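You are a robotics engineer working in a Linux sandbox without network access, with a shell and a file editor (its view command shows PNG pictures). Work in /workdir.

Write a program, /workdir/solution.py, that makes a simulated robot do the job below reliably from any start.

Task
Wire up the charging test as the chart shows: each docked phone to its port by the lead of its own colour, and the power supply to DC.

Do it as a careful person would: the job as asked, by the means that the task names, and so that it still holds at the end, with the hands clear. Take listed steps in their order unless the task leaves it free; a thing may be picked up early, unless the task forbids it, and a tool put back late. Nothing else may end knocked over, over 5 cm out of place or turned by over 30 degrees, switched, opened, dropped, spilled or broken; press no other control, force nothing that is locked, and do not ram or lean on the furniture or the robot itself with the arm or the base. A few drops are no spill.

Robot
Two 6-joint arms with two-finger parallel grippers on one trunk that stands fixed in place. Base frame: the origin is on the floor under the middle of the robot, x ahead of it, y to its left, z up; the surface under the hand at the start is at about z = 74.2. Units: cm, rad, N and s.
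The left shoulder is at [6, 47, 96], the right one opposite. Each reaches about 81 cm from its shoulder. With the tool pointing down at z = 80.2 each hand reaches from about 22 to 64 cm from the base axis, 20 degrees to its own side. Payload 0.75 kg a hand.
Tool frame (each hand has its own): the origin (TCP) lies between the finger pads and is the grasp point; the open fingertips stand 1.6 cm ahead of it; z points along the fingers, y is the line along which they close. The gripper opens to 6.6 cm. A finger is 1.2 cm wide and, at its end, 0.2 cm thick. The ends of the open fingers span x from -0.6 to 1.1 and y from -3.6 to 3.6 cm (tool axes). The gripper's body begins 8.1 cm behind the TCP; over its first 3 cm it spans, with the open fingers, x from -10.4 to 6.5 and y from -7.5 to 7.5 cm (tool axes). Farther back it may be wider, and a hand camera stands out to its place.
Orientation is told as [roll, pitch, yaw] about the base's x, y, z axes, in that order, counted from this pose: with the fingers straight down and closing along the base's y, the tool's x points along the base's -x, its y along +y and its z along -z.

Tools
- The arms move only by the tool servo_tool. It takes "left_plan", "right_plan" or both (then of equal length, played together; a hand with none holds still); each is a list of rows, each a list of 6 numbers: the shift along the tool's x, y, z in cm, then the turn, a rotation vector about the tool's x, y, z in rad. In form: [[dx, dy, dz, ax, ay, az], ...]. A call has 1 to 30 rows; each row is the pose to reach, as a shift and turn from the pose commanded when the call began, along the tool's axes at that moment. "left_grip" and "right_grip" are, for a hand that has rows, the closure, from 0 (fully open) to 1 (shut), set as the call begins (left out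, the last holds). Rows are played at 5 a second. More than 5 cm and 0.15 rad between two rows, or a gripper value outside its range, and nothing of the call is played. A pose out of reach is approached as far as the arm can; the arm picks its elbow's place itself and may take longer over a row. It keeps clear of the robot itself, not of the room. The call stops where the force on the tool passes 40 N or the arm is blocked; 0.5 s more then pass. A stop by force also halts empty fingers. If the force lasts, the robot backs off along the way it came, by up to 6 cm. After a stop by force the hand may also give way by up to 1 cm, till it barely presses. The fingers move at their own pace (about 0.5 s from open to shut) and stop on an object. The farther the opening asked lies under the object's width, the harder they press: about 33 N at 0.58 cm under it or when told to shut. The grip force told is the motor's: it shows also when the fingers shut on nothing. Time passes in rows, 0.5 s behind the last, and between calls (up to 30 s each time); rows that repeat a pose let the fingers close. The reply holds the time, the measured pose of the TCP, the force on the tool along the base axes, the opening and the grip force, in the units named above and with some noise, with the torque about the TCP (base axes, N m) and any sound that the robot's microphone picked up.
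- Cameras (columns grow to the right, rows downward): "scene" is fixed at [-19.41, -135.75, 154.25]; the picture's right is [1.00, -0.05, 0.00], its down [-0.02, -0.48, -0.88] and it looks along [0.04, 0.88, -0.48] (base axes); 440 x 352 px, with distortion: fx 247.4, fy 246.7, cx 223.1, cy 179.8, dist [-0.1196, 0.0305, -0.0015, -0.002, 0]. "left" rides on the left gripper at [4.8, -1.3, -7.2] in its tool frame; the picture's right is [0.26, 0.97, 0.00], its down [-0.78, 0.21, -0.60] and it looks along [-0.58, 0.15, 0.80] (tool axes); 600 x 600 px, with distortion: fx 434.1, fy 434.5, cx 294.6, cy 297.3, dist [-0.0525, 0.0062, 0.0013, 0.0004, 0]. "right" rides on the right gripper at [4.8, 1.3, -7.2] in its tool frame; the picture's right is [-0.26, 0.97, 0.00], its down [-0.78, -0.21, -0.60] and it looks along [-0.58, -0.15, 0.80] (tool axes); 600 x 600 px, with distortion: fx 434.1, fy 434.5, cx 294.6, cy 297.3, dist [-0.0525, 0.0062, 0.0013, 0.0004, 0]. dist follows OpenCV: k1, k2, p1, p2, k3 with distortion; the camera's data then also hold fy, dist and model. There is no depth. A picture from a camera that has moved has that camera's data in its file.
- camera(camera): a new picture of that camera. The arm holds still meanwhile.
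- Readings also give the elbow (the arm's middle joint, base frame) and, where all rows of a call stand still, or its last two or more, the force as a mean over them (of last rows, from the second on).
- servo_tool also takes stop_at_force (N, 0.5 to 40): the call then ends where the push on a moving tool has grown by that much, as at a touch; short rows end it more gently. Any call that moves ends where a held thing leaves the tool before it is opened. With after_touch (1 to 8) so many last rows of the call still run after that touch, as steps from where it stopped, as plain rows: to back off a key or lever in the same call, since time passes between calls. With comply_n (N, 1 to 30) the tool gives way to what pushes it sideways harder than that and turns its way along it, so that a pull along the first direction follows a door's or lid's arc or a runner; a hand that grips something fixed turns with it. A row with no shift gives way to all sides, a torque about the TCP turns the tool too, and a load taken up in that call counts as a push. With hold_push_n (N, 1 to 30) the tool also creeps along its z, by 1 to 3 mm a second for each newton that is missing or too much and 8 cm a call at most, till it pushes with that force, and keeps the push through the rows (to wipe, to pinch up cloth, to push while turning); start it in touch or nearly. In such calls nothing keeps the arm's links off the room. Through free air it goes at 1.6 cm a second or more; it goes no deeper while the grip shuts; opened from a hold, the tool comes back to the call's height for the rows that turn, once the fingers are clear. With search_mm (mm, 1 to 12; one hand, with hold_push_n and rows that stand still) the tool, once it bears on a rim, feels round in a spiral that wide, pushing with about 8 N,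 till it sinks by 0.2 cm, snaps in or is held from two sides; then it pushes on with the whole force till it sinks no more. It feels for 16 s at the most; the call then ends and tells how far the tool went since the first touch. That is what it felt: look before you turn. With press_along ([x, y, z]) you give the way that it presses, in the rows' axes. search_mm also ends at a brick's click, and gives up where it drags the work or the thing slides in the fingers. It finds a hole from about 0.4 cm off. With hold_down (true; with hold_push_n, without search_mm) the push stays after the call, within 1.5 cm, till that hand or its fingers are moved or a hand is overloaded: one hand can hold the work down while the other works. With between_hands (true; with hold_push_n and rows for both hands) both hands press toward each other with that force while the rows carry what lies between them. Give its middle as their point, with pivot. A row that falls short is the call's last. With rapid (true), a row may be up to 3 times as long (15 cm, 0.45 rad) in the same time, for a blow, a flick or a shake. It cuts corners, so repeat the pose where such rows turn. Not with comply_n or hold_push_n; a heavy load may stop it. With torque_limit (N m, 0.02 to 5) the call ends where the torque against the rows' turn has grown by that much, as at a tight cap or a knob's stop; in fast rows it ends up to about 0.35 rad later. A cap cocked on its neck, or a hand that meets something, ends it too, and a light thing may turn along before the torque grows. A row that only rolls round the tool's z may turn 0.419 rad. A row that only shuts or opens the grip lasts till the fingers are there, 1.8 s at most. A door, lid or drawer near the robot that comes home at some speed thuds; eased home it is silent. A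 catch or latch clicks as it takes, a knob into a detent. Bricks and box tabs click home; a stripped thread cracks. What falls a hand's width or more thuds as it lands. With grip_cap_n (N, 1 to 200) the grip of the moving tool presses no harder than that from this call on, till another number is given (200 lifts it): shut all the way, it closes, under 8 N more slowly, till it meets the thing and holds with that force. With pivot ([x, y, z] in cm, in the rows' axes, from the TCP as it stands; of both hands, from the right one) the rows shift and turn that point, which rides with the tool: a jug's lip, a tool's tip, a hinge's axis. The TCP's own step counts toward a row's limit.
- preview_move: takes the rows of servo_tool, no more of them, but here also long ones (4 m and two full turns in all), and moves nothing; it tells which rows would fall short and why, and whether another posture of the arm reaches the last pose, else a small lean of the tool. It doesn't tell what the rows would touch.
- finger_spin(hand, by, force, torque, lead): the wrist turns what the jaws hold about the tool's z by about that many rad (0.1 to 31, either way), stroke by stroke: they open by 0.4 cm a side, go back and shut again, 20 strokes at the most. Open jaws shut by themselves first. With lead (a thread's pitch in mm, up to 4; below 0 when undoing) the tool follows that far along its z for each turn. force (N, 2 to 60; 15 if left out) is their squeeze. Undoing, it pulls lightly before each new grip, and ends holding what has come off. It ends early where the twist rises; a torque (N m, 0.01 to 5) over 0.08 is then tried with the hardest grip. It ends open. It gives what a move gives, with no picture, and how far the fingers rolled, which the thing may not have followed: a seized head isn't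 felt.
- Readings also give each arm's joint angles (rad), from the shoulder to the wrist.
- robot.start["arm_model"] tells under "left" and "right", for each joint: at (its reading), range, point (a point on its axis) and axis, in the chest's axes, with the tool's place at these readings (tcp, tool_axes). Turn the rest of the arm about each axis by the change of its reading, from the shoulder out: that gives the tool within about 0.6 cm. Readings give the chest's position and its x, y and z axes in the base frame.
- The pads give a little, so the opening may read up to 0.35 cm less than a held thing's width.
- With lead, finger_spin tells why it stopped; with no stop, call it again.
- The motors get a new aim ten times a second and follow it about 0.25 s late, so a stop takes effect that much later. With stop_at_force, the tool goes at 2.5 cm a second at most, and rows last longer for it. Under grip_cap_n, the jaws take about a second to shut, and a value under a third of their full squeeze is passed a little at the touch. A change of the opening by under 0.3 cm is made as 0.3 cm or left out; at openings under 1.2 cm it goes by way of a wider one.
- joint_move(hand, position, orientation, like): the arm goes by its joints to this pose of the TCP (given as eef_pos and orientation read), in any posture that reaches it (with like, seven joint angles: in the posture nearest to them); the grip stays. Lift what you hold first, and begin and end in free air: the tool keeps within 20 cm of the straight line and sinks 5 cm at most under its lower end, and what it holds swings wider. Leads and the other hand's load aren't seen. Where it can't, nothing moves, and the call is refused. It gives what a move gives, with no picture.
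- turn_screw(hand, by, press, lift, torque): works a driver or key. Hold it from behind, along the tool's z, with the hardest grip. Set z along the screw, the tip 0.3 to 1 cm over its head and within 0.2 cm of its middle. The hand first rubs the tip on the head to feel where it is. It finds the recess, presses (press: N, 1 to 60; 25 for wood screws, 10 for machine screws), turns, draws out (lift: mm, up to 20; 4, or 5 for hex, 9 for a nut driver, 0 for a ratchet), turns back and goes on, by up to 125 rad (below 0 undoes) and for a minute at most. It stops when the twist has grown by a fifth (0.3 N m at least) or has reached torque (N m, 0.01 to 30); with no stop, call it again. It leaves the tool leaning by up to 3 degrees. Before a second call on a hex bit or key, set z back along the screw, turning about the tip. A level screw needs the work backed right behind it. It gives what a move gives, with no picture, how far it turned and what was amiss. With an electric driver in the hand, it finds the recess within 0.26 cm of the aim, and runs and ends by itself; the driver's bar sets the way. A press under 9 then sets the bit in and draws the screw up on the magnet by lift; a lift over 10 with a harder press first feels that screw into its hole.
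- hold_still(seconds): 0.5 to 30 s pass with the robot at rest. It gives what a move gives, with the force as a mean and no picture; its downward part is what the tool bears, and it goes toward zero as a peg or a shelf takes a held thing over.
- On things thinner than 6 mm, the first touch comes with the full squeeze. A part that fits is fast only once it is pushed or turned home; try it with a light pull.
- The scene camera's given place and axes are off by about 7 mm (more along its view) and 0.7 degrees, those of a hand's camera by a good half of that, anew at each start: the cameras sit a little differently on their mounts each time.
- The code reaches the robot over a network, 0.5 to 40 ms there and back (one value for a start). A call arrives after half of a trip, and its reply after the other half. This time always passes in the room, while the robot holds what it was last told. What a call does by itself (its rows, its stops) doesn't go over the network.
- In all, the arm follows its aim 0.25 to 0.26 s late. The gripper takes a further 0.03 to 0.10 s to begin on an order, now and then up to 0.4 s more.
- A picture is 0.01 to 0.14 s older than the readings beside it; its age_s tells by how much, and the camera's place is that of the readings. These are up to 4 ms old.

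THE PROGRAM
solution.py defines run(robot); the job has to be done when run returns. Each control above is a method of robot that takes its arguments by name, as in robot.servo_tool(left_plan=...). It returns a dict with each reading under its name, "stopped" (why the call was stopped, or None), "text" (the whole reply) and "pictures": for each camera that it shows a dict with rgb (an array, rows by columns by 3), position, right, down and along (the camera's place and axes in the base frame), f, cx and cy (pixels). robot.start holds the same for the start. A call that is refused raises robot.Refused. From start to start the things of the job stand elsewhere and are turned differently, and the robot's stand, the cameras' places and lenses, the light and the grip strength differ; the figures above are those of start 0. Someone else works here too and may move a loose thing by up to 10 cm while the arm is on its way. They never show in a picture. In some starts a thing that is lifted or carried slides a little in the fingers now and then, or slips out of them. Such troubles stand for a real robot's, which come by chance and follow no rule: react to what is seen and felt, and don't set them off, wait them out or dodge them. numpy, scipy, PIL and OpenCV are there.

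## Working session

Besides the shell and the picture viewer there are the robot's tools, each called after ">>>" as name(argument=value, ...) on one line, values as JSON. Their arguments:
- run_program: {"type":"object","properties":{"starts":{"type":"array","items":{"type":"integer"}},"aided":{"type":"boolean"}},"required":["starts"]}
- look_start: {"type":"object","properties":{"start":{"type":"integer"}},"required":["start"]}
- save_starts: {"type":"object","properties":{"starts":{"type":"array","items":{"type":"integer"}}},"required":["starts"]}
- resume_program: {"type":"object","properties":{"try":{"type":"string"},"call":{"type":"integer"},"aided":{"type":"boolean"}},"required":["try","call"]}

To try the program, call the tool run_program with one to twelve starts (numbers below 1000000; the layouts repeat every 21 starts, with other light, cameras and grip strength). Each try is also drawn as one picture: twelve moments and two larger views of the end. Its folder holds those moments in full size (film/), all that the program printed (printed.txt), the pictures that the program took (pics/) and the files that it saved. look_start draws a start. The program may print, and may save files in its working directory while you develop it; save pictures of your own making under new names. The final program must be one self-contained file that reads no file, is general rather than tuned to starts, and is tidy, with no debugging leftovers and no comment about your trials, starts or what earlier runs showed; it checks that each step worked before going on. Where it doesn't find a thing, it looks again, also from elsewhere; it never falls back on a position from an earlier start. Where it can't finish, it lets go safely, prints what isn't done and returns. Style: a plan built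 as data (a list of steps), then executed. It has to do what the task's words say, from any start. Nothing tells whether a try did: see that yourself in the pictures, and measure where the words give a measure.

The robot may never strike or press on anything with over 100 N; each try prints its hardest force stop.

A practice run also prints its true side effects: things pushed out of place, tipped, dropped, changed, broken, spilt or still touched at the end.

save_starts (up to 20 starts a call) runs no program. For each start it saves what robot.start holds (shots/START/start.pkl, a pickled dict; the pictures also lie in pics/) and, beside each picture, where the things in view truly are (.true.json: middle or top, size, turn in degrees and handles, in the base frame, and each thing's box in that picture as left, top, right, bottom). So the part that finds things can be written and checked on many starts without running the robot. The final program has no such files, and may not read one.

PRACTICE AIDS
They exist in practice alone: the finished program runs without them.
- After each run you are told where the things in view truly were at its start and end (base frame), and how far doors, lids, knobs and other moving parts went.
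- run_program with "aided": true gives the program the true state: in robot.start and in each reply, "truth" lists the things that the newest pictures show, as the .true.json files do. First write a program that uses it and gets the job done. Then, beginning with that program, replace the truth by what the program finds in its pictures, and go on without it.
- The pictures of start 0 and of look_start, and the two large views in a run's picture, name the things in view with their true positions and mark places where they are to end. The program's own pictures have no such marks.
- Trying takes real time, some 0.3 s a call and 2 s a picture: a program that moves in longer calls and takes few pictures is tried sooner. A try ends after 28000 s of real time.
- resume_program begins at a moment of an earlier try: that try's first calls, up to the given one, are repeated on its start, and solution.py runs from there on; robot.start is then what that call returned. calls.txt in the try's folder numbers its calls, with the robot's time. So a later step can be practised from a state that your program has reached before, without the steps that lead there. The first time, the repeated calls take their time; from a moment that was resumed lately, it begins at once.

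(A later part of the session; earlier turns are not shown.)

```bash
cd /workdir; wc -l dev/src/*.py; cat dev/build.sh; cat solution.py; cat dev/src/1_geometry.py dev/src/2_pictures.py dev/src/3_shapes.py
```

```text
   99 dev/src/1_geometry.py
  222 dev/src/2_pictures.py
  124 dev/src/3_shapes.py
  188 dev/src/4_arm.py
   91 dev/src/5_calibration.py
  203 dev/src/6_plugs.py
   73 dev/src/7_chart.py
  140 dev/src/8_ways.py
  380 dev/src/9_job.py
 1520 total
#!/bin/sh
cd /workdir/dev && cat src/*.py > core.py
import sys; sys.path.insert(0,'/workdir/dev')
import importlib, core, tracer
def run(robot):
    tracer.traced(core,robot)
"""Wire up the charging test as its chart shows.

Lengths are in cm, angles in rad and forces in N; a pose is a 4x4 matrix.
The rig frame lies on the mat under the middle of the charger's front, with x
into the rig, y to the left and z up. A plug's frame lies in the middle of its
body, with x toward its metal tip.
"""
import copy
import itertools
from dataclasses import dataclass

import cv2
import numpy as np
from scipy.optimize import linear_sum_assignment
from scipy.spatial.transform import Rotation

HANDS = ("left", "right")
MAT_Z = 74.2
X, Y, Z = np.eye(3)
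DEG = np.pi / 180
FINGERS_DOWN = np.diag([-1.0, 1.0, -1.0])


class Trouble(Exception):
    """A step did not work."""


# ------------------------------------------------------------------ geometry

def unit(v):
    v = np.asarray(v, float)
    return v / (np.linalg.norm(v, axis=-1, keepdims=True) + 1e-12)


def wrap(angle):
    return (angle + np.pi) % (2 * np.pi) - np.pi


def frame(place=(0, 0, 0), turn=(0, 0, 0)):
    """The pose with this origin and this rotation matrix or vector."""
    turn = np.array(turn, float)
    pose = np.eye(4)
    pose[:3, :3] = turn if turn.ndim == 2 else cv2.Rodrigues(turn)[0]
    pose[:3, 3] = place
    return pose


def inv(pose):
    back = pose[:3, :3].T
    return frame(-back @ pose[:3, 3], back)


def apply(pose, points):
    return np.asarray(points, float) @ pose[:3, :3].T + pose[:3, 3]


def twist(pose):
    return np.r_[pose[:3, 3], Rotation.from_matrix(pose[:3, :3]).as_rotvec()]


def untwist(vector):
    return frame(vector[:3], vector[3:])


def adjoint(pose):
    """Takes a small twist from the pose's own axes to its parent's."""
    turn, out = pose[:3, :3], np.zeros((6, 6))
    out[:3, :3] = out[3:, 3:] = turn
    out[:3, 3:] = np.cross(pose[:3, 3], turn.T).T
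    return out


def spread(pose, sigmas):
    """Covariance, in the parent's axes, of errors given in the pose's own."""
    carry = adjoint(pose) * np.asarray(sigmas, float)
    return carry @ carry.T


def shifted(pose, by):
    return frame(by) @ pose


def heading(pose):
    return np.arctan2(pose[1, 0], pose[0, 0])


def tool_pose(place, angles):
    """The tool at this place and [roll, pitch, yaw]."""
    return frame(place, Rotation.from_euler("xyz", angles).as_matrix() @ FINGERS_DOWN)


def tool_angles(pose):
    return Rotation.from_matrix(pose[:3, :3] @ FINGERS_DOWN).as_euler("xyz")


def grid(*axes):
    return np.stack(np.meshgrid(*axes, indexing="ij"), -1).reshape(-1, len(axes)).astype(float)


# ------------------------------------------------------------------ pictures

HUES = {"red": 28 * DEG, "yellow": 80 * DEG, "green": 160 * DEG, "blue": -112 * DEG}
STEP, RIDGE, GROOVE, EITHER = range(4)


def sample(image, pixels):
    """The image at these pixel places, which have any leading shape."""
    flat = pixels.reshape(-1, 2).astype(np.float32)
    count, row = len(flat), 1024
    flat = np.resize(flat, (count // row + 1, row, 2))
    values = cv2.remap(image, flat, None, cv2.INTER_LINEAR)
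    return values.reshape((-1,) + image.shape[2:])[:count].reshape(pixels.shape[:-1] + image.shape[2:])


def ramp(values, low, high):
    return np.clip((values - low) / (high - low), 0, 1)


class View:
    """A hand camera's picture, upright and free of distortion."""

    def __init__(self, picture):
        rows, columns = picture["rgb"].shape[:2]
        self.focal = np.array([picture["f"], picture.get("fy", picture["f"])])
        lens = np.array([[self.focal[0], 0, picture["cx"]], [0, self.focal[1], picture["cy"]], [0, 0, 1.0]])
        bend = np.asarray(picture.get("dist", np.zeros(5)), float)
        maps = cv2.initUndistortRectifyMap(lens, bend, None, lens, (columns, rows), cv2.CV_32FC1)
        flat = cv2.remap(np.ascontiguousarray(picture["rgb"]), *maps, cv2.INTER_CUBIC,
                         borderMode=cv2.BORDER_REPLICATE)
        self.rgb = flat[::-1, ::-1].astype(np.float32)
        self.size = np.array([columns, rows])
        self.centre = self.size - 1 - lens[:2, 2]
        axes = np.array([picture["right"], picture["down"], picture["along"]]).T * [-1, -1, 1]
        self.told = frame(picture["position"], Rotation.from_matrix(axes).as_matrix())
        self.camera = None
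        self.light = np.log(self.rgb.mean(2) + 20)
        self.chroma = self._chroma()
        self.clear = np.ones((rows, columns), np.float32)
        self._slopes = {}

    def _chroma(self):
        """Two colour axes that ignore brightness, with the colour cast taken out."""
        logs = np.log(cv2.GaussianBlur(self.rgb, (0, 0), 0.7) + 12)
        chroma = logs @ np.array([[1, 0.577], [-1, 0.577], [0, -1.155]], np.float32) * 0.707
        lit = chroma[::4, ::4][self.light[::4, ::4] >= np.median(self.light)]
        return chroma - np.median(lit, axis=0)

    def colour(self, name):
        """How surely each pixel has this colour, from 0 to 1."""
        along = self.chroma @ np.float32([np.cos(HUES[name]), np.sin(HUES[name])])
        across = self.chroma @ np.float32([-np.sin(HUES[name]), np.cos(HUES[name])])
        return ramp(along, 0.15, 0.35) * ramp(np.arctan2(np.abs(across), along), 0.55, 0.4)

    def coloured(self):
        return ramp(np.linalg.norm(self.chroma, axis=2), 0.15, 0.35)

    def foreign(self, colour):
        """How surely each pixel has a colour other than this one."""
        return self.coloured() * (1 - self.colour(colour)) if colour in HUES else self.coloured()

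    def without_foreign(self, colour):
        """This view, with what has other colours counted as hidden."""
        view = copy.copy(self)
        solid = cv2.erode(np.uint8(self.foreign(colour) > 0.5), np.ones((3, 3)))
        view.clear = self.clear * (1 - cv2.dilate(solid, np.ones((7, 7))))
        return view

    def pixels(self, points):
        return points[..., :2] / np.maximum(points[..., 2:], 0.1) * self.focal + self.centre

    def at(self, image, points):
        """An image's values where these points, given in rig axes, appear."""
        return sample(image, self.pixels(apply(inv(self.camera), points)))

    def rays(self, pixels):
        flat = (pixels - self.centre) / self.focal
        return np.concatenate([flat, np.ones_like(flat[..., :1])], -1)

    def slopes(self, blur, key="light"):
        """First and second derivatives of the brightness or of one colour."""
        if (blur, key) not in self._slopes:
            if key in HUES:
                image = self.chroma @ np.float32([np.cos(HUES[key]), np.sin(HUES[key])])
            else:
                image = self.light
            image = cv2.GaussianBlur(image, (0, 0), blur)
            first = [cv2.Sobel(image, -1, *order, scale=blur / 8) for order in ((1, 0), (0, 1))]
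            second = [cv2.Sobel(image, -1, *order, scale=blur ** 2 / 4) for order in ((2, 0), (1, 1), (0, 2))]
            self._slopes[blur, key] = np.dstack(first), np.dstack(second)
        return self._slopes[blur, key]

    def response(self, pixels, normals, kinds, blur, key="light"):
        """Edge strength at pixels[i, :] for an edge of kinds[i] across normals[i]."""
        first, second = (sample(image, pixels) for image in self.slopes(blur, key))
        nx, ny, kinds = normals[:, :1], normals[:, 1:], kinds[:, None]
        step = first[..., 0] * nx + first[..., 1] * ny
        skew = 0.7 * np.abs(first[..., 1] * nx - first[..., 0] * ny)
        ridge = -(second[..., 0] * nx * nx + 2 * second[..., 1] * nx * ny + second[..., 2] * ny * ny)
        return np.select([kinds == STEP, kinds == EITHER, kinds == RIDGE],
                         [step - skew, np.abs(step) - skew, ridge], -ridge)

    def peaks(self, pixels, normals, kinds, reach, key):
        """Offsets along each normal at which an edge lies, and how sure each is."""
        steps = np.arange(-reach - 1, reach + 2)
        line = pixels[:, None] + steps[:, None] * normals[:, None]
        along = normals[:, None, ::-1] * [-1.5, 1.5]
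        strength = sum(self.response(line + k * along, normals, kinds, 1.0, key) for k in (-1, 0, 1)) / 3
        before, at, after = strength[:, :-2], strength[:, 1:-1], strength[:, 2:]
        top = (at > before) & (at >= after) & (at > 0.008)
        fraction = 0.5 * (before - after) / np.minimum(before - 2 * at + after, -1e-9)
        return steps[1:-1] + np.where(top, fraction, 0), np.where(top, at ** 2 / (at ** 2 + 0.025 ** 2), 0)

    def motion(self, points, normals):
        """Pixels that each point moves along its normal for a twist in camera axes."""
        scaled = normals * self.focal / points[:, 2:]
        gain = np.c_[scaled, -(scaled * points[:, :2]).sum(1) / points[:, 2]]
        return np.c_[gain, np.cross(points, gain)]


def behind(boxes, eye, points):
    """Which points are hidden from the eye by one of the boxes."""
    rays = points - eye
    rays = np.where(np.abs(rays) < 1e-9, 1e-9, rays)
    low, high = (boxes[:, None, 0] + 0.1 - eye) / rays, (boxes[:, None, 1] - 0.1 - eye) / rays
    enter, leave = np.minimum(low, high).max(2), np.maximum(low, high).min(2)
    return ((enter < leave) & (enter < 1) & (leave > 0)).any(0)


class Edges:
    """A shape known by straight edges: (from, to, bright side, kind, samples)."""

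    key = "light"

    def __init__(self, lines, boxes=None, masked=True):
        rows = []
        for start, end, side, kind, count in lines:
            start, end = np.array(start, float), np.array(end, float)
            for part in (np.arange(count) + 0.5) / count:
                rows.append(np.r_[start + part * (end - start), unit(end - start), side, kind])
        rows = np.array(rows)
        self.points, self.along, self.sides, self.kinds = rows[:, :3], rows[:, 3:6], rows[:, 6:9], rows[:, 9]
        self.boxes, self.masked = boxes, masked

    def outline(self, view, pose):
        """Points, image normals and kinds of the edges that the view should show."""
        points, turn = apply(pose, self.points), pose[:3, :3].T
        pixels = view.pixels(points)
        along = view.pixels(points + 0.01 * self.along @ turn) - pixels
        side = view.pixels(points + 0.01 * self.sides @ turn) - pixels
        normals = unit(along)[:, ::-1] * [-1, 1]
        normals *= np.where((normals * side).sum(1) < 0, -1, 1)[:, None]
        seen = (points[:, 2] > 2) & ((pixels > 4) & (pixels < view.size - 5)).all(1)
        seen &= np.linalg.norm(along, axis=1) * points[:, 2] > 0.002 * view.focal[0]
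        if self.masked:
            seen &= sample(view.clear, pixels) > 0.5
        if self.boxes is not None:
            seen &= ~behind(self.boxes, inv(pose)[:3, 3], self.points)
        return points[seen], normals[seen], self.kinds[seen]


@dataclass
class Fit:
    """A shape's pose in camera axes, and what the picture alone says about it."""
    pose: np.ndarray
    info: np.ndarray
    pull: np.ndarray
    support: float
    count: float


def fit(view, shape, guess, cov, start=None, widths=(4, 2.5, 1.5, 1, 1)):
    """Draws a shape onto the edges in the view, from a guess with this covariance."""
    pose = guess if start is None else start
    prior = np.linalg.inv(cov)
    for width in widths:
        points, normals, kinds = shape.outline(view, pose)
        if len(points) < 6:
            return Fit(guess, np.zeros((6, 6)), np.zeros(6), 0.0, 0.0)
        gain = view.motion(points, normals)
        offsets, sure = view.peaks(view.pixels(points), normals, kinds, int(2.5 * width + 1), shape.key)
        step, strayed = np.zeros(6), twist(pose @ inv(guess))
        for _ in range(4):
            match = sure * np.exp(-0.5 * ((offsets - (gain @ step)[:, None]) / width) ** 2)
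            total = match.sum(1)
            errors = (match * offsets).sum(1) / (total + 1e-9)
            weights = total / (total + 0.3)
            weighted = gain.T * weights / width ** 2
            info = weighted @ gain
            step = np.linalg.solve(info + prior, weighted @ errors - prior @ strayed)
        pose = untwist(step) @ pose
    return Fit(pose, info, weighted @ (errors - gain @ step), weights.mean(), weights.sum())


def search(view, points, score, guess, cov, trials):
    """The pose near the guess at which score(pixels of the points, for each trial) is highest."""
    rng = np.random.default_rng(0)
    prior, root = np.linalg.inv(cov), np.linalg.cholesky(cov)
    points = apply(guess, points)
    tried = rng.standard_normal((trials, 6)) @ root.T * 1.3
    for scale in (0.4, 0.25, 0.15, 0.08, 0.04, 0):
        turns = Rotation.from_rotvec(tried[:, 3:]).as_matrix()
        pixels = view.pixels(np.float32(points @ turns.transpose(0, 2, 1) + tried[:, None, :3]))
        best = tried[np.argsort(0.5 * ((tried @ prior) * tried).sum(1) - score(pixels))[:30]]
        around = np.repeat(best, trials // 90, axis=0)
        steps = scale * rng.uniform(0.2, 1.2, (len(around), 1)) * rng.standard_normal(around.shape)
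        tried = np.vstack([best, around + steps @ root.T])
    return untwist(best[0]) @ guess


def search_edges(view, shape, guess, cov):
    points, normals, kinds = shape.outline(view, guess)
    if len(points) < 6:
        return guess

    def score(pixels):
        strength = view.response(pixels.transpose(1, 0, 2), normals, kinds, 2.5, shape.key)
        return 60 * (np.maximum(strength, 0) ** 2 / (strength ** 2 + 0.05 ** 2)).mean(0)

    return search(view, apply(inv(guess), points), score, guess, cov, trials=1500)


# ------------------------------------------------------ the rig and the fingers

DOCKS = (23.5, 14.5, -14.5, -23.5)
PORTS = {"1": 7.0, "2": 3.5, "3": 0.0, "4": -3.5, "DC": -7.0}
OUTLET = -33.5
DOCK_SOCKET_Z, PORT_Z, OUTLET_Z = 3.4, 3.14, 3.18
CHARGER = ((0.05, -9.1, 0), (10.75, 9.1, 6.17))
SUPPLY = ((0.03, -37.55, 0), (16.0, -29.43, 10.93))
DOCK_BEDS = [((1.3, 10, 0), (15.3, 28, 3.8)), ((1.3, -28, 0), (15.3, -10, 3.8))]
DOCK_POSTS = [((-0.47, y + side * 3.5 - 1, 0), (1.3, y + side * 3.5 + 1, 3.7)) for y in DOCKS for side in (1, -1)]
RIG_BOXES = np.array([CHARGER, SUPPLY] + DOCK_BEDS + DOCK_POSTS, float)


def oblong(x, y, z, half_wide, half_high, kind, samples, bright=1):
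    """The four sides of an upright rectangle that faces the robot."""
    wide, high = half_wide - 0.24 * half_high, 0.76 * half_high
    lines = []
    for s in (1, -1):
        lines.append(((x, y - wide, z + s * half_high), (x, y + wide, z + s * half_high), -s * bright * Z, kind, samples))
        lines.append(((x, y + s * half_wide, z - high), (x, y + s * half_wide, z + high), -s * bright * Y, kind, 4))
    return lines


def ring(x, y, z, radius, kind):
    lines = []
    for angle in np.arange(16) * np.pi / 8:
        out = np.array([0, np.cos(angle), np.sin(angle)])
        middle, along = np.array([x, y, z]) + radius * out, 0.01 * np.cross(X, out)
        lines.append((middle - along, middle + along, out, kind, 1))
    return lines


def dock_edges(y):
    lines = oblong(0, y, DOCK_SOCKET_Z, 0.511, 0.217, RIDGE, 6)
    lines.append(((0, y - 2.2, 3.08), (0, y + 2.2, 3.08), Z, EITHER, 4))
    lines.append(((14.13, y - 3, 4.15), (14.13, y + 3, 4.15), X, STEP, 5))
    for s in (1, -1):
        inner, outer, front = y + s * 2.5, y + s * 4.5, -0.47
        lines += [((front, inner + s * 0.1, 0.05), (front, outer - s * 0.1, 0.05), Z, STEP, 4),
                  ((front, inner + s * 0.1, 3.71), (front, outer - s * 0.1, 3.71), Z, EITHER, 3),
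                  ((front, inner, 0.2), (front, inner, 3.5), s * Y, EITHER, 6),
                  ((1.5, y + s * 3.444, 4.15), (13.6, y + s * 3.444, 4.15), s * Y, STEP, 9)]
        if y + s * 9 not in DOCKS:
            lines.append(((front, outer, 0.2), (front, outer, 3.5), Y, EITHER, 6))
        elif s > 0:
            lines += [((front, outer, 0.2), (front, outer, 3.5), Y, GROOVE, 6),
                      ((1.5, outer, 4.15), (14.1, outer, 4.15), Y, GROOVE, 6)]
    return lines


def rig_edges():
    lines = [line for y in DOCKS for line in dock_edges(y)]
    (front, right, _), (back, left, top) = CHARGER
    for name, y in PORTS.items():
        round_port = name == "DC"
        lines += ring(front, y, PORT_Z, 0.35, RIDGE) if round_port else oblong(front, y, PORT_Z, 0.698, 0.317, RIDGE, 7)
    lines += [((front, right + 0.3, 0.11), (front, left - 0.3, 0.11), -Z, STEP, 20),
              ((front, right + 0.3, top), (front, left - 0.3, top), Z, STEP, 12),
              ((back, right + 0.3, top), (back, left - 0.3, top), Z, STEP, 14)]
    lines += [((front + 0.5, y, top), (back - 0.5, y, top), np.sign(y) * Y, STEP, 6) for y in (left, right)]
    (front, right, _), (_, left, top) = SUPPLY
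    lines += ring(front, OUTLET, OUTLET_Z, 0.304, STEP) + oblong(front, OUTLET, 8.795, 3.336, 1.305, STEP, 8, -1)
    lines += [((front, right + 0.3, 0.21), (front, left - 0.3, 0.21), Z, STEP, 10),
              ((front, right + 0.3, top), (front, left - 0.3, top), Z, EITHER, 8)]
    lines += [((front, y, 0.3), (front, y, top - 0.3), Y, EITHER, 12) for y in (left, right)]
    return Edges(lines, RIG_BOXES)


RIG = rig_edges()
FINGER = {"tip": ((-0.1, -0.009, 1.621), (0.85, 0.004, 1.647)),
          "front": ((-0.155, -0.02, 1.6), (-2.116, 0.51, -4.0)),
          "outer": ((0.829, 0.139, 1.6), (1.577, 1.622, -2.0))}


def finger_line(name, side, width, parts=(0, 1)):
    """Two points on one edge of one finger, in tool axes."""
    start, end = (np.array(FINGER[name]) + Y * width / 2) * [1, side, 1]
    return np.array([start + part * (end - start) for part in parts])


def finger_edges(width):
    lines = []
    for s in (1, -1):
        lines += [(*finger_line("tip", s, width, (0.25, 0.9)), 0.3 * Z - s * Y, STEP, 5),
                  (*finger_line("front", s, width, (0.04, 0.65)), -0.2 * X - s * Y, STEP, 16),
                  (*finger_line("outer", s, width, (0.04, 0.6)), X + 0.5 * s * Y, STEP, 12)]
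    return Edges(lines, masked=False)


def mask_fingers(view, tool, width, margin, sides=(1, -1)):
    """Marks the pixels that the fingers cover; tool is the tool's pose in camera axes."""
    covered = np.zeros(view.clear.shape, np.uint8)
    for side in sides:
        front, outer = (view.pixels(apply(tool, finger_line(name, side, width))) for name in ("front", "outer"))
        tip = view.pixels(apply(tool, finger_line("tip", side, width)))
        far = [line[0] + 3000 * unit(line[1] - line[0]) for line in (front, outer)]
        cv2.fillConvexPoly(covered, cv2.convexHull(np.int32(np.round([front[0], outer[0], *tip, *far]))), 1)
    view.clear = np.float32(cv2.distanceTransform(1 - covered, cv2.DIST_L2, 3) > margin)


def rig_patches():
    """Points on and before the rig, with how coloured and how dark each looks."""
    groups = [(grid([2, 7, 12], [y + d for y in DOCKS for d in (-2.2, 0, 2.2)], [3.8]), 1, 0),
              (grid([2, 7, 12], [-27.6, -19.5, -18.5, -10.5, 10.5, 18.5, 19.5, 27.6], [4.1]), -1, -1),
              (grid([-0.5], [y + d for y in DOCKS for d in (-3.5, 3.5)], [1.8]), -1, -1),
              (grid([1, 5, 9.5], np.linspace(-8, 8, 6), [6.1]), -0.5, 1),
              (grid([0], np.linspace(-8, 8, 6), [1.5]), -0.5, 1),
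              (grid([-3], np.linspace(-27, 27, 19), [0]), -0.5, -0.5),
              (grid([17], np.linspace(-26, 26, 19), [4]), -0.5, -1)]
    points = np.vstack([group[0] for group in groups])
    return points, np.vstack([np.tile(group[1:], (len(group[0]), 1)) for group in groups])


def search_rig(view, guess, cov):
    """Coarse pose of the rig in camera axes, by its coloured, light and dark patches."""
    points, looks = rig_patches()
    light = cv2.GaussianBlur(view.light, (0, 0), 2)
    usual = np.median(light[view.clear > 0])
    coloured = view.coloured()
    dark = ramp(light, usual - 0.15, usual - 0.45) * (1 - coloured)
    image = np.dstack([(2 * cv2.GaussianBlur(part, (0, 0), 2) - 0.7) * view.clear for part in (coloured, dark)])
    return search(view, points, lambda pixels: (sample(image, pixels) * looks).sum((1, 2)), guess, cov, 6000)
```

```bash
cd /workdir; cat dev/src/4_arm.py dev/src/5_calibration.py
```

```text
# ------------------------------------------------------------------- the arms

OPEN_WIDTH = 6.6
PARK = np.array([30.0, 42.0, 100.0])
CLEAR_SIGHT = unit([-0.3, 0, 0.95])
JOINT_STIFFNESS = np.array([74, 400, 290, 50, 110, 8.0]) * 100


class Chain:
    """One arm's kinematics, from the robot's own model."""

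    def __init__(self, model, chest):
        self.moving = [i for i, axis in enumerate(model["axis"]) if np.linalg.norm(axis) > 0.5]
        self.zero = np.array(model["at"])[self.moving]
        self.limits = np.array(model["range"])[self.moving]
        self.axes = unit(np.array(model["axis"])[self.moving]) @ chest[:3, :3].T
        self.points = apply(chest, np.array(model["point"])[self.moving])
        self.tool = chest @ frame(model["tcp"], Rotation.from_matrix(np.array(model["tool_axes"]).T).as_matrix())
        self.shoulder = self.points[1]
        self.wrist = apply(inv(self.tool), self.points[4])
        self.span = np.linalg.norm(np.diff(self.points[[1, 2, 4]], axis=0), axis=1).sum()

    def forward(self, joints):
        """The tool's pose, and its shift and turn for each joint's turn."""
        turn, shift, axes, points = np.eye(3), np.zeros(3), [], []
        for axis, point, angle in zip(self.axes, self.points, joints - self.zero):
            axes.append(turn @ axis)
            points.append(turn @ point + shift)
            link = cv2.Rodrigues(axis * angle)[0]
            shift, turn = shift + turn @ (point - link @ point), turn @ link
        pose = frame(shift, turn) @ self.tool
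        return pose, np.vstack([np.cross(axes, pose[:3, 3] - points).T, np.transpose(axes)])

    def inverse(self, goal, joints):
        for _ in range(40):
            pose, jacobian = self.forward(joints)
            error = np.r_[goal[:3, 3] - pose[:3, 3], twist(goal @ inv(pose))[3:]]
            if np.abs(error).max() < 1e-5:
                break
            step = np.linalg.lstsq(jacobian, error, rcond=None)[0]
            joints = joints + step * min(1, 0.3 / np.abs(step).max())
        return joints

    def slack(self, pose):
        """How much farther the wrist could be from the shoulder."""
        return self.span - np.linalg.norm(apply(pose, self.wrist) - self.shoulder)

    def bearing(self, pose):
        away = apply(pose, self.wrist) - self.shoulder
        return np.arctan2(away[1], away[0])

    def angles(self, pose):
        """Roll, pitch and yaw, the yaw within half a turn of the way the arm points."""
        angles, bearing = tool_angles(pose), self.bearing(pose)
        angles[2] = bearing + wrap(angles[2] - bearing)
        return angles


class Arm:
    """One arm with its camera. Its poses are in rig axes, and as true as the calibration is."""

    def __init__(self, robot, name):
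        start = robot.start
        self.robot, self.name, self.side = robot, name, 1 if name == "left" else -1
        chest = frame(start["chest position"], Rotation.from_matrix(np.array(start["chest axes"]).T).as_matrix())
        self.chain = Chain(start["arm_model"][name], chest)
        self.read(start)
        self.aim = self.joints
        self.told_mount = inv(self.chain.forward(self.joints)[0]) @ View(start["pictures"][name]).told
        self.errors = np.zeros(12)
        self.base = np.eye(4)
        self.parked = False

    def read(self, reply):
        pose = tool_pose(reply[self.name + "_eef_pos"], reply[self.name + "_orientation"])
        self.joints = self.chain.inverse(pose, np.array(reply[self.name + "_joint angles"])[self.chain.moving])
        self.width = reply[self.name + "_width"]
        self.heard = str(reply.get("heard", ""))

    @property
    def mount(self):
        return self.told_mount @ untwist(self.errors[6:])

    @property
    def pose(self):
        return self.pose_at(self.joints)

    @property
    def aimed(self):
        return self.pose_at(self.aim)

    def pose_at(self, joints):
        return self.base @ self.chain.forward(joints + self.errors[:6])[0]

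    def joints_for(self, pose, near):
        return self.chain.inverse(inv(self.base) @ pose, near + self.errors[:6]) - self.errors[:6]

    def slack(self, pose):
        return self.chain.slack(inv(self.base) @ pose)

    def strain(self, pose):
        """How awkward this pose is for the arm, by its reach and its wrist; endless if out of reach."""
        slack = self.slack(pose)
        if slack < 0.8:
            return np.inf
        goal = inv(self.base) @ pose
        bearing = self.chain.bearing(goal)
        usual = np.array([-self.side * bearing, 0.5, 1.2, 0, 1.0, self.side * (self.chain.angles(goal)[2] - bearing)])
        joints = self.joints_for(pose, usual)
        inside = np.all(np.abs(joints - self.chain.limits.mean(1)) < np.ptp(self.chain.limits, axis=1) / 2 - 0.15)
        if not inside or np.abs(self.pose_at(joints) - pose).max() > 0.01:
            return np.inf
        return 0.5 * max(3 - slack, 0) - 0.01 * min(slack, 15) + 5 * max(0.35 - abs(joints[4]), 0)

    def within_reach(self, pose):
        lacking = 0.4 - self.slack(pose)
        if lacking <= 0:
            return pose
        return shifted(pose, lacking * unit(apply(self.base, self.chain.shoulder) - apply(pose, self.chain.wrist)))

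    def vantage(self, target, distance, tilt=0.0, yaw=0.0):
        """The tool's pose from which the camera has this point in clear sight."""
        pose = tool_pose(target, (0, -tilt, yaw))
        return pose @ frame(-self.mount[:3, 3] - distance * CLEAR_SIGHT)

    def give(self, force, point):
        """How far the soft joints give way while the tool puts this force on this point."""
        jacobian = self.chain.forward(self.joints + self.errors[:6])[1]
        wrench = np.array([force, np.cross(point - self.pose[:3, 3], force)]) @ self.base[:3, :3]
        return jacobian.T @ wrench.ravel() / JOINT_STIFFNESS

    def play(self, path, opening=None):
        """Moves through these joint postures, one a row. Tells whether it ran to the end."""
        grip = {} if opening is None else {self.name + "_grip": float(np.clip(1 - opening / OPEN_WIDTH, 0, 1))}
        self.parked = False
        for first in range(0, len(path), 30):
            part = path[first:first + 30]
            origin = inv(self.chain.forward(self.aim)[0])
            rows = [twist(origin @ self.chain.forward(joints)[0]).tolist() for joints in part]
            reply = self.robot.servo_tool(**{self.name + "_plan": rows}, **grip)
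            self.read(reply)
            if reply["stopped"]:
                self.aim = self.joints
                return False
            self.aim = self.chain.inverse(self.chain.forward(part[-1])[0], self.joints)
        return True

    def glide(self, joints, rest=1):
        """Moves the aim to this posture nearby, all joints together."""
        change = twist(inv(self.aimed) @ self.pose_at(joints))
        count = int(max(np.linalg.norm(change[:3]) / 2, np.linalg.norm(change[3:]) / 0.08)) + 1
        return self.play(list(np.linspace(self.aim, joints, count + 1)[1:]) + [joints] * rest)

    def move(self, *poses, pace=3.5, rest=1, opening=None):
        """Moves the tool along straight lines through these poses, at pace cm a row."""
        path = [self.aim]
        ends = [inv(self.base) @ pose for pose in (self.aimed, *poses)]
        ends = [np.r_[end[:3, 3], self.chain.angles(end)] for end in ends]
        for start, end in zip(ends, ends[1:]):
            change = end - start
            count = int(max(np.linalg.norm(change[:3]) / pace, np.linalg.norm(change[3:]) / 0.11)) + 1
            for stop in np.linspace(start, end, count + 1)[1:]:
                path.append(self.joints_for(self.within_reach(self.base @ tool_pose(stop[:3], stop[3:])), path[-1]))
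        if not self.play(path[1:] + [path[-1]] * rest, opening):
            raise Trouble(f"the {self.name} arm was stopped on its way")

    def nudge(self, by, pace=1.0):
        self.move(shifted(self.aimed, by), pace=pace, rest=0)

    def travel(self, goal, height=12.0, **options):
        """Goes to a pose by way of at least this height."""
        over = [shifted(pose, (height - pose[2, 3]) * Z) for pose in (self.aimed, goal) if pose[2, 3] < height]
        self.move(*over, goal, **options)

    def park(self):
        if not self.parked:
            self.travel(self.base @ tool_pose(PARK * [1, self.side, 1], (0, 0, 0)), 16, pace=4.5, opening=OPEN_WIDTH)
            self.parked = True

    def grip(self, opening):
        self.play([self.aim] * 4, opening)

    def view(self, picture=None):
        view = View(picture or self.robot.camera(camera=self.name)["pictures"][self.name])
        mask_fingers(view, inv(self.mount), self.width, 6)
        return view


# ---------------------------------------------------------------- calibration

ARM_ERRORS = [0.025, 0.025, 0.03, 0.045, 0.045, 0.045] + [0.3] * 3 + [0.007] * 3
PICTURE_NOISE = np.diag([0.03] * 3 + [0.0012] * 3) ** 2


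class Calibration:
    """Finds the rig's place, the joints' offsets and the cameras' mounts from all pictures so far."""

    def __init__(self, arms):
        self.arms = arms
        self.expected = np.r_[52.0, 0.0, MAT_Z, 0.0, np.zeros(24)]
        self.prior = np.diag(np.r_[6.0, 13.0, 0.3, 0.2, ARM_ERRORS, ARM_ERRORS] ** -2.0)
        self.state, self.cov = self.expected.copy(), np.linalg.inv(self.prior)
        self.sightings = []
        self.solve()

    @property
    def rig(self):
        return frame(self.state[:3], self.state[3] * Z)

    def columns(self, arm):
        first = 4 + 12 * HANDS.index(arm.name)
        return slice(first, first + 12)

    def predict(self, arm, joints):
        """The pose in camera axes of the rig, or with no joints of the tool, and its gain on the state."""
        gain = np.zeros((6, len(self.state)))
        own = gain[:, self.columns(arm)]
        own[:, 6:] = -np.eye(6)
        if joints is None:
            return inv(arm.mount), gain
        tool, jacobian = arm.chain.forward(joints + arm.errors[:6])
        to_camera = inv(tool @ arm.mount)
        own[:, :6] = -adjoint(to_camera @ frame(tool[:3, 3])) @ jacobian
        gain[:, :4] = adjoint(to_camera @ frame(self.state[:3]))[:, [0, 1, 2, 5]]
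        return to_camera @ self.rig, gain

    def expect(self, arm, joints):
        pose, gain = self.predict(arm, joints)
        return pose, gain @ self.cov @ gain.T + PICTURE_NOISE

    def add(self, arm, joints, found):
        soften = np.linalg.inv(np.eye(6) + found.info @ PICTURE_NOISE)
        self.sightings.append((arm, joints, found.pose, soften @ found.info, soften @ found.pull))
        self.solve()

    def solve(self):
        for _ in range(3):
            normal, pull = self.prior.copy(), self.prior @ (self.expected - self.state)
            for arm, joints, seen, info, own_pull in self.sightings:
                pose, gain = self.predict(arm, joints)
                error = twist(pose @ inv(seen))
                weight = 1 / np.sqrt(1 + error @ info @ error / 12)
                normal += weight * gain.T @ info @ gain
                pull += weight * gain.T @ (own_pull - info @ error)
            self.cov = np.linalg.inv(normal)
            self.state = self.state + self.cov @ pull
            for arm in self.arms:
                arm.errors, arm.base = self.state[self.columns(arm)], inv(self.rig)

    def see_fingers(self, arm, view):
        guess, cov = self.expect(arm, None)
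        fingers = finger_edges(arm.width)
        found = fit(view, fingers, guess, cov, search_edges(view, fingers, guess, cov))
        if found.support > 0.55:
            self.add(arm, None, found)
            mask_fingers(view, inv(arm.mount), arm.width, 6)

    def see_rig(self, arm, view):
        """Learns from the rig's edges, and sets the view's camera pose. Tells whether they were found."""
        guess, cov = self.expect(arm, arm.joints)
        points, normals, _ = RIG.outline(view, guess)
        gain = view.motion(points, normals)
        doubt = np.sqrt(np.median(((gain @ cov) * gain).sum(1))) if len(points) else np.inf
        if doubt > 15:
            found = fit(view, RIG, guess, cov, search_rig(view, guess, cov), (8, 6, 4, 4, 2.5, 1.5, 1, 1))
        elif doubt > 3:
            found = fit(view, RIG, guess, cov, search_edges(view, RIG, guess, cov))
        else:
            found = fit(view, RIG, guess, cov)
        good = found.support > 0.55 and found.count > 50 if doubt > 6 else found.support > 0.4 and found.count > 8
        if good:
            self.add(arm, arm.joints, found)
            arm.base = inv(arm.pose @ arm.mount @ found.pose) @ arm.base
        else:
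            arm.base = inv(self.rig)
        view.camera = arm.pose @ arm.mount
        return good
```

```bash
cd /workdir; cat dev/src/6_plugs.py dev/src/7_chart.py
```

```text
# ---------------------------------------------------------------------- plugs

@dataclass(frozen=True)
class Kind:
    """A plug's body by its half sizes and corner radius, and its metal tip's length and half width."""
    half: tuple
    radius: float
    tip: float
    blade: float


KINDS = {"slim": Kind((1.295, 0.638, 0.388), 0.24, 0.6, 0.42),
         "wide": Kind((1.345, 0.836, 0.436), 0.24, 0.9, 0.6),
         "round": Kind((1.41, 0.56, 0.5), 0.2, 1.0, 0.27)}
SLEEVE = ((0.0, 0.345), (0.85, 0.25))


def hull_samples(view, points, spacing):
    """Points along the outline of a convex cloud, their outward normals, and the outline."""
    pixels = np.float32(view.pixels(points))
    order = cv2.convexHull(pixels, returnPoints=False).ravel()
    order = np.r_[order, order[0]]
    run = np.r_[0, np.cumsum(np.linalg.norm(np.diff(pixels[order], axis=0), axis=1))]
    stops = np.linspace(0, run[-1], int(np.clip(run[-1] / spacing, 12, 120)), endpoint=False)
    samples = np.transpose([np.interp(stops, run, points[order, axis]) for axis in range(3)])
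    sides = np.diff(pixels[order], axis=0)[np.minimum(np.searchsorted(run, stops, "right"), len(run) - 1) - 1]
    return samples, unit(sides)[:, ::-1] * [1, -1], pixels[order]


def depth_inside(outline, pixels):
    return np.array([cv2.pointPolygonTest(outline, (float(u), float(v)), True) for u, v in pixels])


class Plug:
    """One sort of plug: its colour, its kind, and the silhouette of its body and sleeve."""

    def __init__(self, colour, name):
        self.colour, self.name = colour, name
        self.kind = kind = KINDS[name]
        self.key = colour if colour in HUES else "light"
        self.nose = frame((kind.half[0] + kind.tip) * X)
        round_off = unit(grid(*[[0, 0.2, 0.42, 0.68, 1]] * 3)[1:]) * kind.radius
        corner = np.unique(round_off.round(4), axis=0) + kind.half - kind.radius
        self.body = (grid(*[[1, -1]] * 3)[:, None] * corner).reshape(-1, 3)
        turns = np.arange(24) * np.pi / 12
        circle = np.c_[0 * turns, np.cos(turns), np.sin(turns)]
        self.sleeve = np.vstack([radius * circle - (kind.half[0] + back) * X for back, radius in SLEEVE])

    def __str__(self):
        return f"{self.colour} {self.name} plug"

    def template(self, view, pose):
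        """Weights that reward the silhouette and punish its surroundings, centred on the plug."""
        scale = view.focal[0] / pose[2, 3]
        reach = int(3.2 * scale)
        middle = view.pixels(pose[:3, 3]) - reach

        def filled(points):
            image = np.zeros((2 * reach + 1,) * 2, np.uint8)
            corners = np.int32(16 * (view.pixels(apply(pose, points)) - middle))
            return cv2.fillConvexPoly(image, cv2.convexHull(corners), 1, shift=4)

        body, sleeve = filled(self.body[::5]), filled(self.sleeve)
        cable = filled(grid([-self.kind.half[0] - 0.6, -4], [-0.6, 0.6], [-0.2, 0.2]))
        away = cv2.distanceTransform(1 - (body | sleeve), cv2.DIST_L2, 3)
        around = (away > 0) & (away < 0.45 * scale) & (cable == 0)
        inside = body + 2.0 * (sleeve > body)
        return np.float32(inside / inside.sum() - around / around.sum())

    def shine(self, view, pose):
        """How much lighter the metal tip is than the ground on its lighter side."""
        along = self.kind.half[0] + self.kind.tip * np.array([0.5, 0.65, 0.8])
        points = grid(np.array([-1, 0, 1]) * (self.kind.blade + 0.25), along, [0.1])[:, [1, 0, 2]]
        left, tip, right = sample(view.light, view.pixels(apply(pose, points))).reshape(3, 3).mean(1)
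        return tip - max(left, right)

    def outline(self, view, pose):
        body, body_normals, body_line = hull_samples(view, apply(pose, self.body), 3)
        sleeve, sleeve_normals, sleeve_line = hull_samples(view, apply(pose, self.sleeve), 3)
        across = np.abs(sleeve_normals @ unit(np.diff(view.pixels(apply(pose, [-X, X])), axis=0)[0])) < 0.4
        points, normals = np.vstack([body, sleeve]), np.vstack([body_normals, sleeve_normals])
        seen = np.r_[depth_inside(sleeve_line, view.pixels(body)) < -3,
                     across & (depth_inside(body_line, view.pixels(sleeve)) < -3)]
        pixels = view.pixels(points)
        seen &= ((pixels > 4) & (pixels < view.size - 5)).all(1) & (sample(view.clear, pixels) > 0.5)
        return points[seen], normals[seen] * (-1 if self.key in HUES else 1), np.full(seen.sum(), STEP)


def refine(view, shape, guess, cov, wide=False):
    """A plug's pose in camera axes, its covariance, and the share of its outline that was found."""
    found = fit(view, shape, guess, cov, search_edges(view, shape, guess, cov) if wide else None)
    return found.pose, np.linalg.inv(0.3 * found.info + np.linalg.inv(cov)), found.support


@dataclass
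class Sighting:
    """A plug seen lying on the mat."""
    plug: Plug
    pose: np.ndarray
    score: float

    @property
    def place(self):
        return self.pose[:3, 3]

    @property
    def level(self):
        """The pose with any roll or pitch left out."""
        return frame(self.place, heading(self.pose) * Z)


def lead_mask(view, colour, scale):
    """How surely each pixel belongs to a lead of this colour; scale is in pixels a cm."""
    if colour in HUES:
        return view.colour(colour)
    light = cv2.GaussianBlur(view.light, (0, 0), 1)
    size = int(2.4 * scale) | 1
    coloured = view.coloured()
    ground = cv2.morphologyEx(light - cv2.dilate(coloured, np.ones((3, 3))), cv2.MORPH_CLOSE, np.ones((size, size)))
    return ramp(ground - light, 0.3, 0.5) * (1 - coloured)


def on_plane(view, pixels, height):
    """Where the pixels' rays meet a level plane, and how deep in the picture that is."""
    rays = view.rays(pixels) @ view.camera[:3, :3].T
    depth = (height - view.camera[2, 3]) / np.minimum(rays[..., 2], -1e-3)
    return view.camera[:3, 3] + depth[..., None] * rays, depth


def lying(plug, place, yaw):
    return frame((place[0], place[1], plug.kind.half[2]), yaw * Z)


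def find_plugs(view, plugs, boxes, hints=()):
    """The plugs of one colour that lie on the mat in this view, clear of the boxes, best first."""
    colour = plugs[0].colour
    pixels = grid(np.arange(view.size[1]), np.arange(view.size[0]))[:, ::-1].reshape(*view.clear.shape, 2)
    places, depth = on_plane(view, pixels, 0.45)
    scale = view.focal[0] / depth
    usable = (view.clear > 0) & (depth < 50) & (places[..., 0] < 4) & (np.abs(places[..., 1]) < 62)
    if not usable.any():
        return []
    mask = lead_mask(view, colour, np.percentile(scale[usable], 90)) * view.clear
    unsure = np.maximum(1 - view.clear, view.coloured())
    evidence = np.pad(np.maximum(mask, 0.4 * unsure), 300, constant_values=0.4).astype(np.float32)
    thick = cv2.distanceTransform(np.uint8(mask > 0.5), cv2.DIST_L2, 5) / scale
    peaks = np.argwhere((thick >= cv2.dilate(thick, np.ones((7, 7)))) & (thick > 0.32) & (thick < 1.3) & usable)
    seeds = places[tuple(peaks[np.argsort(-thick[tuple(peaks.T)])].T)]
    seeds = [hint for hint in hints if view.at(np.float32(usable), hint) > 0.5] + list(
        seeds[~behind(boxes, view.camera[:3, 3], seeds)])
    view, tried, found = view.without_foreign(colour), [], []
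    for place in seeds:
        if len(tried) < 14 and all(np.linalg.norm(place - other) > 1.2 for other in tried):
            tried.append(place)
            found += [match_plug(view, plug, place, evidence) for plug in plugs]
    best = []
    for sighting in sorted(found, key=lambda sighting: -sighting.score):
        if sighting.score > 0.2 and all(np.linalg.norm(sighting.place - other.place) > 2 for other in best):
            best.append(sighting)
    return best


def match_plug(view, plug, place, evidence):
    """The best pose near a place for this plug: first by its area, then by its outline."""
    def trial(yaw):
        pose = inv(view.camera) @ lying(plug, place, yaw)
        template, slide = plug.template(view, pose), int(1.2 * view.focal[0] / pose[2, 3])
        middle = np.round(view.pixels(pose[:3, 3])).astype(int)
        (left, top), (right, bottom) = (middle + 300 + sign * (len(template) // 2 + slide) for sign in (-1, 1))
        scores = cv2.matchTemplate(evidence[top:bottom + 1, left:right + 1], template, cv2.TM_CCORR)
        _, score, _, at = cv2.minMaxLoc(scores)
        return score, yaw, tuple(middle + at - slide)

    coarse = max(trial(yaw) for yaw in np.arange(-180, 180, 20) * DEG)
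    area, yaw, pixel = max(coarse, *(trial(coarse[1] + turn * DEG) for turn in (-7, 7)))
    pose = lying(plug, on_plane(view, np.array(pixel), plug.kind.half[2])[0], yaw)
    if area < 0.3:
        return Sighting(plug, pose, 0.0)
    guess = inv(view.camera) @ pose
    seen, _, support = refine(view, plug, guess, spread(guess, [0.2, 0.2, 0.08, 0.05, 0.05, 0.1]))
    tip = 0.75 + 0.25 * ramp(plug.shine(view, seen), 0.03, 0.15)
    return Sighting(plug, view.camera @ seen, area * min(support / 0.7, 1.05) * tip)


def trace_lead(view, sighting):
    """Poses along the lead behind a lying plug, in the plug's axes, and how surely it shows at each."""
    plug, turns = sighting.plug, np.linspace(-0.2, 0.2, 9)
    mask = lead_mask(view, plug.colour, view.focal[0] / view.camera[2, 3]) * view.clear
    evidence = cv2.GaussianBlur(np.maximum(mask, 0.3 * view.foreign(plug.colour)), (0, 0), 2)
    yaws, scores = np.zeros((1, 1)), np.zeros(1)
    for _ in range(20):
        turn = np.tile(turns, len(yaws))
        yaws = np.repeat(yaws, len(turns), axis=0)
        yaws = np.c_[yaws, yaws[:, -1] + turn]
        points = np.cumsum(-0.5 * np.dstack([np.cos(yaws), np.sin(yaws), 0 * yaws])[:, 1:], axis=1) - plug.kind.half[0] * X
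        ground = apply(sighting.level, points) * [1, 1, 0.6]
        scores = np.repeat(scores, len(turns)) + view.at(evidence, ground[:, -1]) - 5 * turn ** 2
        keep = np.argsort(-scores)[:400]
        yaws, scores = yaws[keep], scores[keep]
    spots = [frame(point, yaw * Z) for point, yaw in zip(points[keep[0]], yaws[0, 1:])]
    return spots, view.at(mask, ground[keep[0]])


# ------------------------------------------------------------------ the chart

CHART_MIDDLE, CHART_UP = np.array([29, 0, 13.1]), np.array([np.sin(35 * DEG), 0, np.cos(35 * DEG)])
CHART_SCALE = 14
DIGITS = "1234"
GLYPHS = ("..###..  .#####.  .#####.  ...###.",
          ".####..  ##..###  ##...##  ..####.",
          "#.###..  #....##  .....##  ..####.",
          "..###..  .....##  ....##.  .##.##.",
          "..###..  ....##.  ..####.  .#..##.",
          "..###..  ...##..  ....###  ##..##.",
          "..###..  ..##...  .....##  #...##.",
          "..###..  .##....  #....##  #######",
          "..###..  ###....  ###.###  ....##.",
          "#######  #######  .#####.  ....##.")


def blobs(mask):
    """Left, top, width and height, in cm, of each blob in a mask of the chart."""
    return cv2.connectedComponentsWithStats(np.uint8(mask))[2][1:, :4] / CHART_SCALE


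def cut(image, left, top, width, height):
    size = round(width * CHART_SCALE), round(height * CHART_SCALE)
    middle = (left + width / 2) * CHART_SCALE - 0.5, (top + height / 2) * CHART_SCALE - 0.5
    return cv2.getRectSubPix(np.float32(image), size, middle)


def likeness(glyph):
    """How like each digit a glyph is."""
    coarse = cv2.resize(glyph, (7, 10), interpolation=cv2.INTER_AREA).ravel()
    digits = zip(*(row.split() for row in GLYPHS))
    return np.array([np.corrcoef(coarse, [mark == "#" for mark in "".join(rows)])[0, 1] for rows in digits])


def read_rows(view):
    """For each lead drawn on the chart, how like each digit the number beside it is."""
    down, across = np.arange(16, -14, -1 / CHART_SCALE), np.arange(20, -32, -1 / CHART_SCALE)
    points = (CHART_MIDDLE + grid(down, across) @ [CHART_UP, Y]).reshape(len(down), len(across), 3)
    light, clear = view.at(view.light, points), view.at(view.clear, points)
    rows = {}
    for colour in HUES:
        for left, top, width, height in blobs(view.at(view.colour(colour), points) > 0.5):
            line = left + width + 0.5, top + height / 2 - 1.7, 12.5, 3.4
            if width < 4 or not 1 < height < 2.8 or cut(clear, *line).min() < 0.5:
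                continue
            text = cut(light, *line)
            paper, black = np.percentile(text, [75, 3])
            ink = ramp(text, paper, black - 1e-3)
            letters = [blob for blob in blobs(ink > 0.5) if 1.3 < blob[3] < 2.7]
            if letters:
                left, top, width, height = max(letters, key=lambda blob: blob[0])
                if left > 7 and width < height:
                    rows[colour] = likeness(cut(ink, left + width / 2 - 0.34 * height, top, 0.68 * height, height))
    return rows


def pair_off(scores, names, least):
    """Gives each colour its own name by the scores, or None if one of them is in doubt."""
    if len(scores) == len(names):
        table = np.array(list(scores.values()))
        rows, columns = linear_sum_assignment(-table)
        if table[rows, columns].min() > least and (table.argmax(1) == columns).all():
            return {colour: list(names)[column] for colour, column in zip(scores, columns)}
    return None


def dock_colours(view):
    """For each colour, how many points of each dock's phone show it."""
    points = np.array([grid([2, 5, 8], y + np.array([-2, 0, 2]), [3.8]) for y in DOCKS])
    return {colour: view.at(view.colour(colour) * view.clear, points).sum(1) for colour in HUES}
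```

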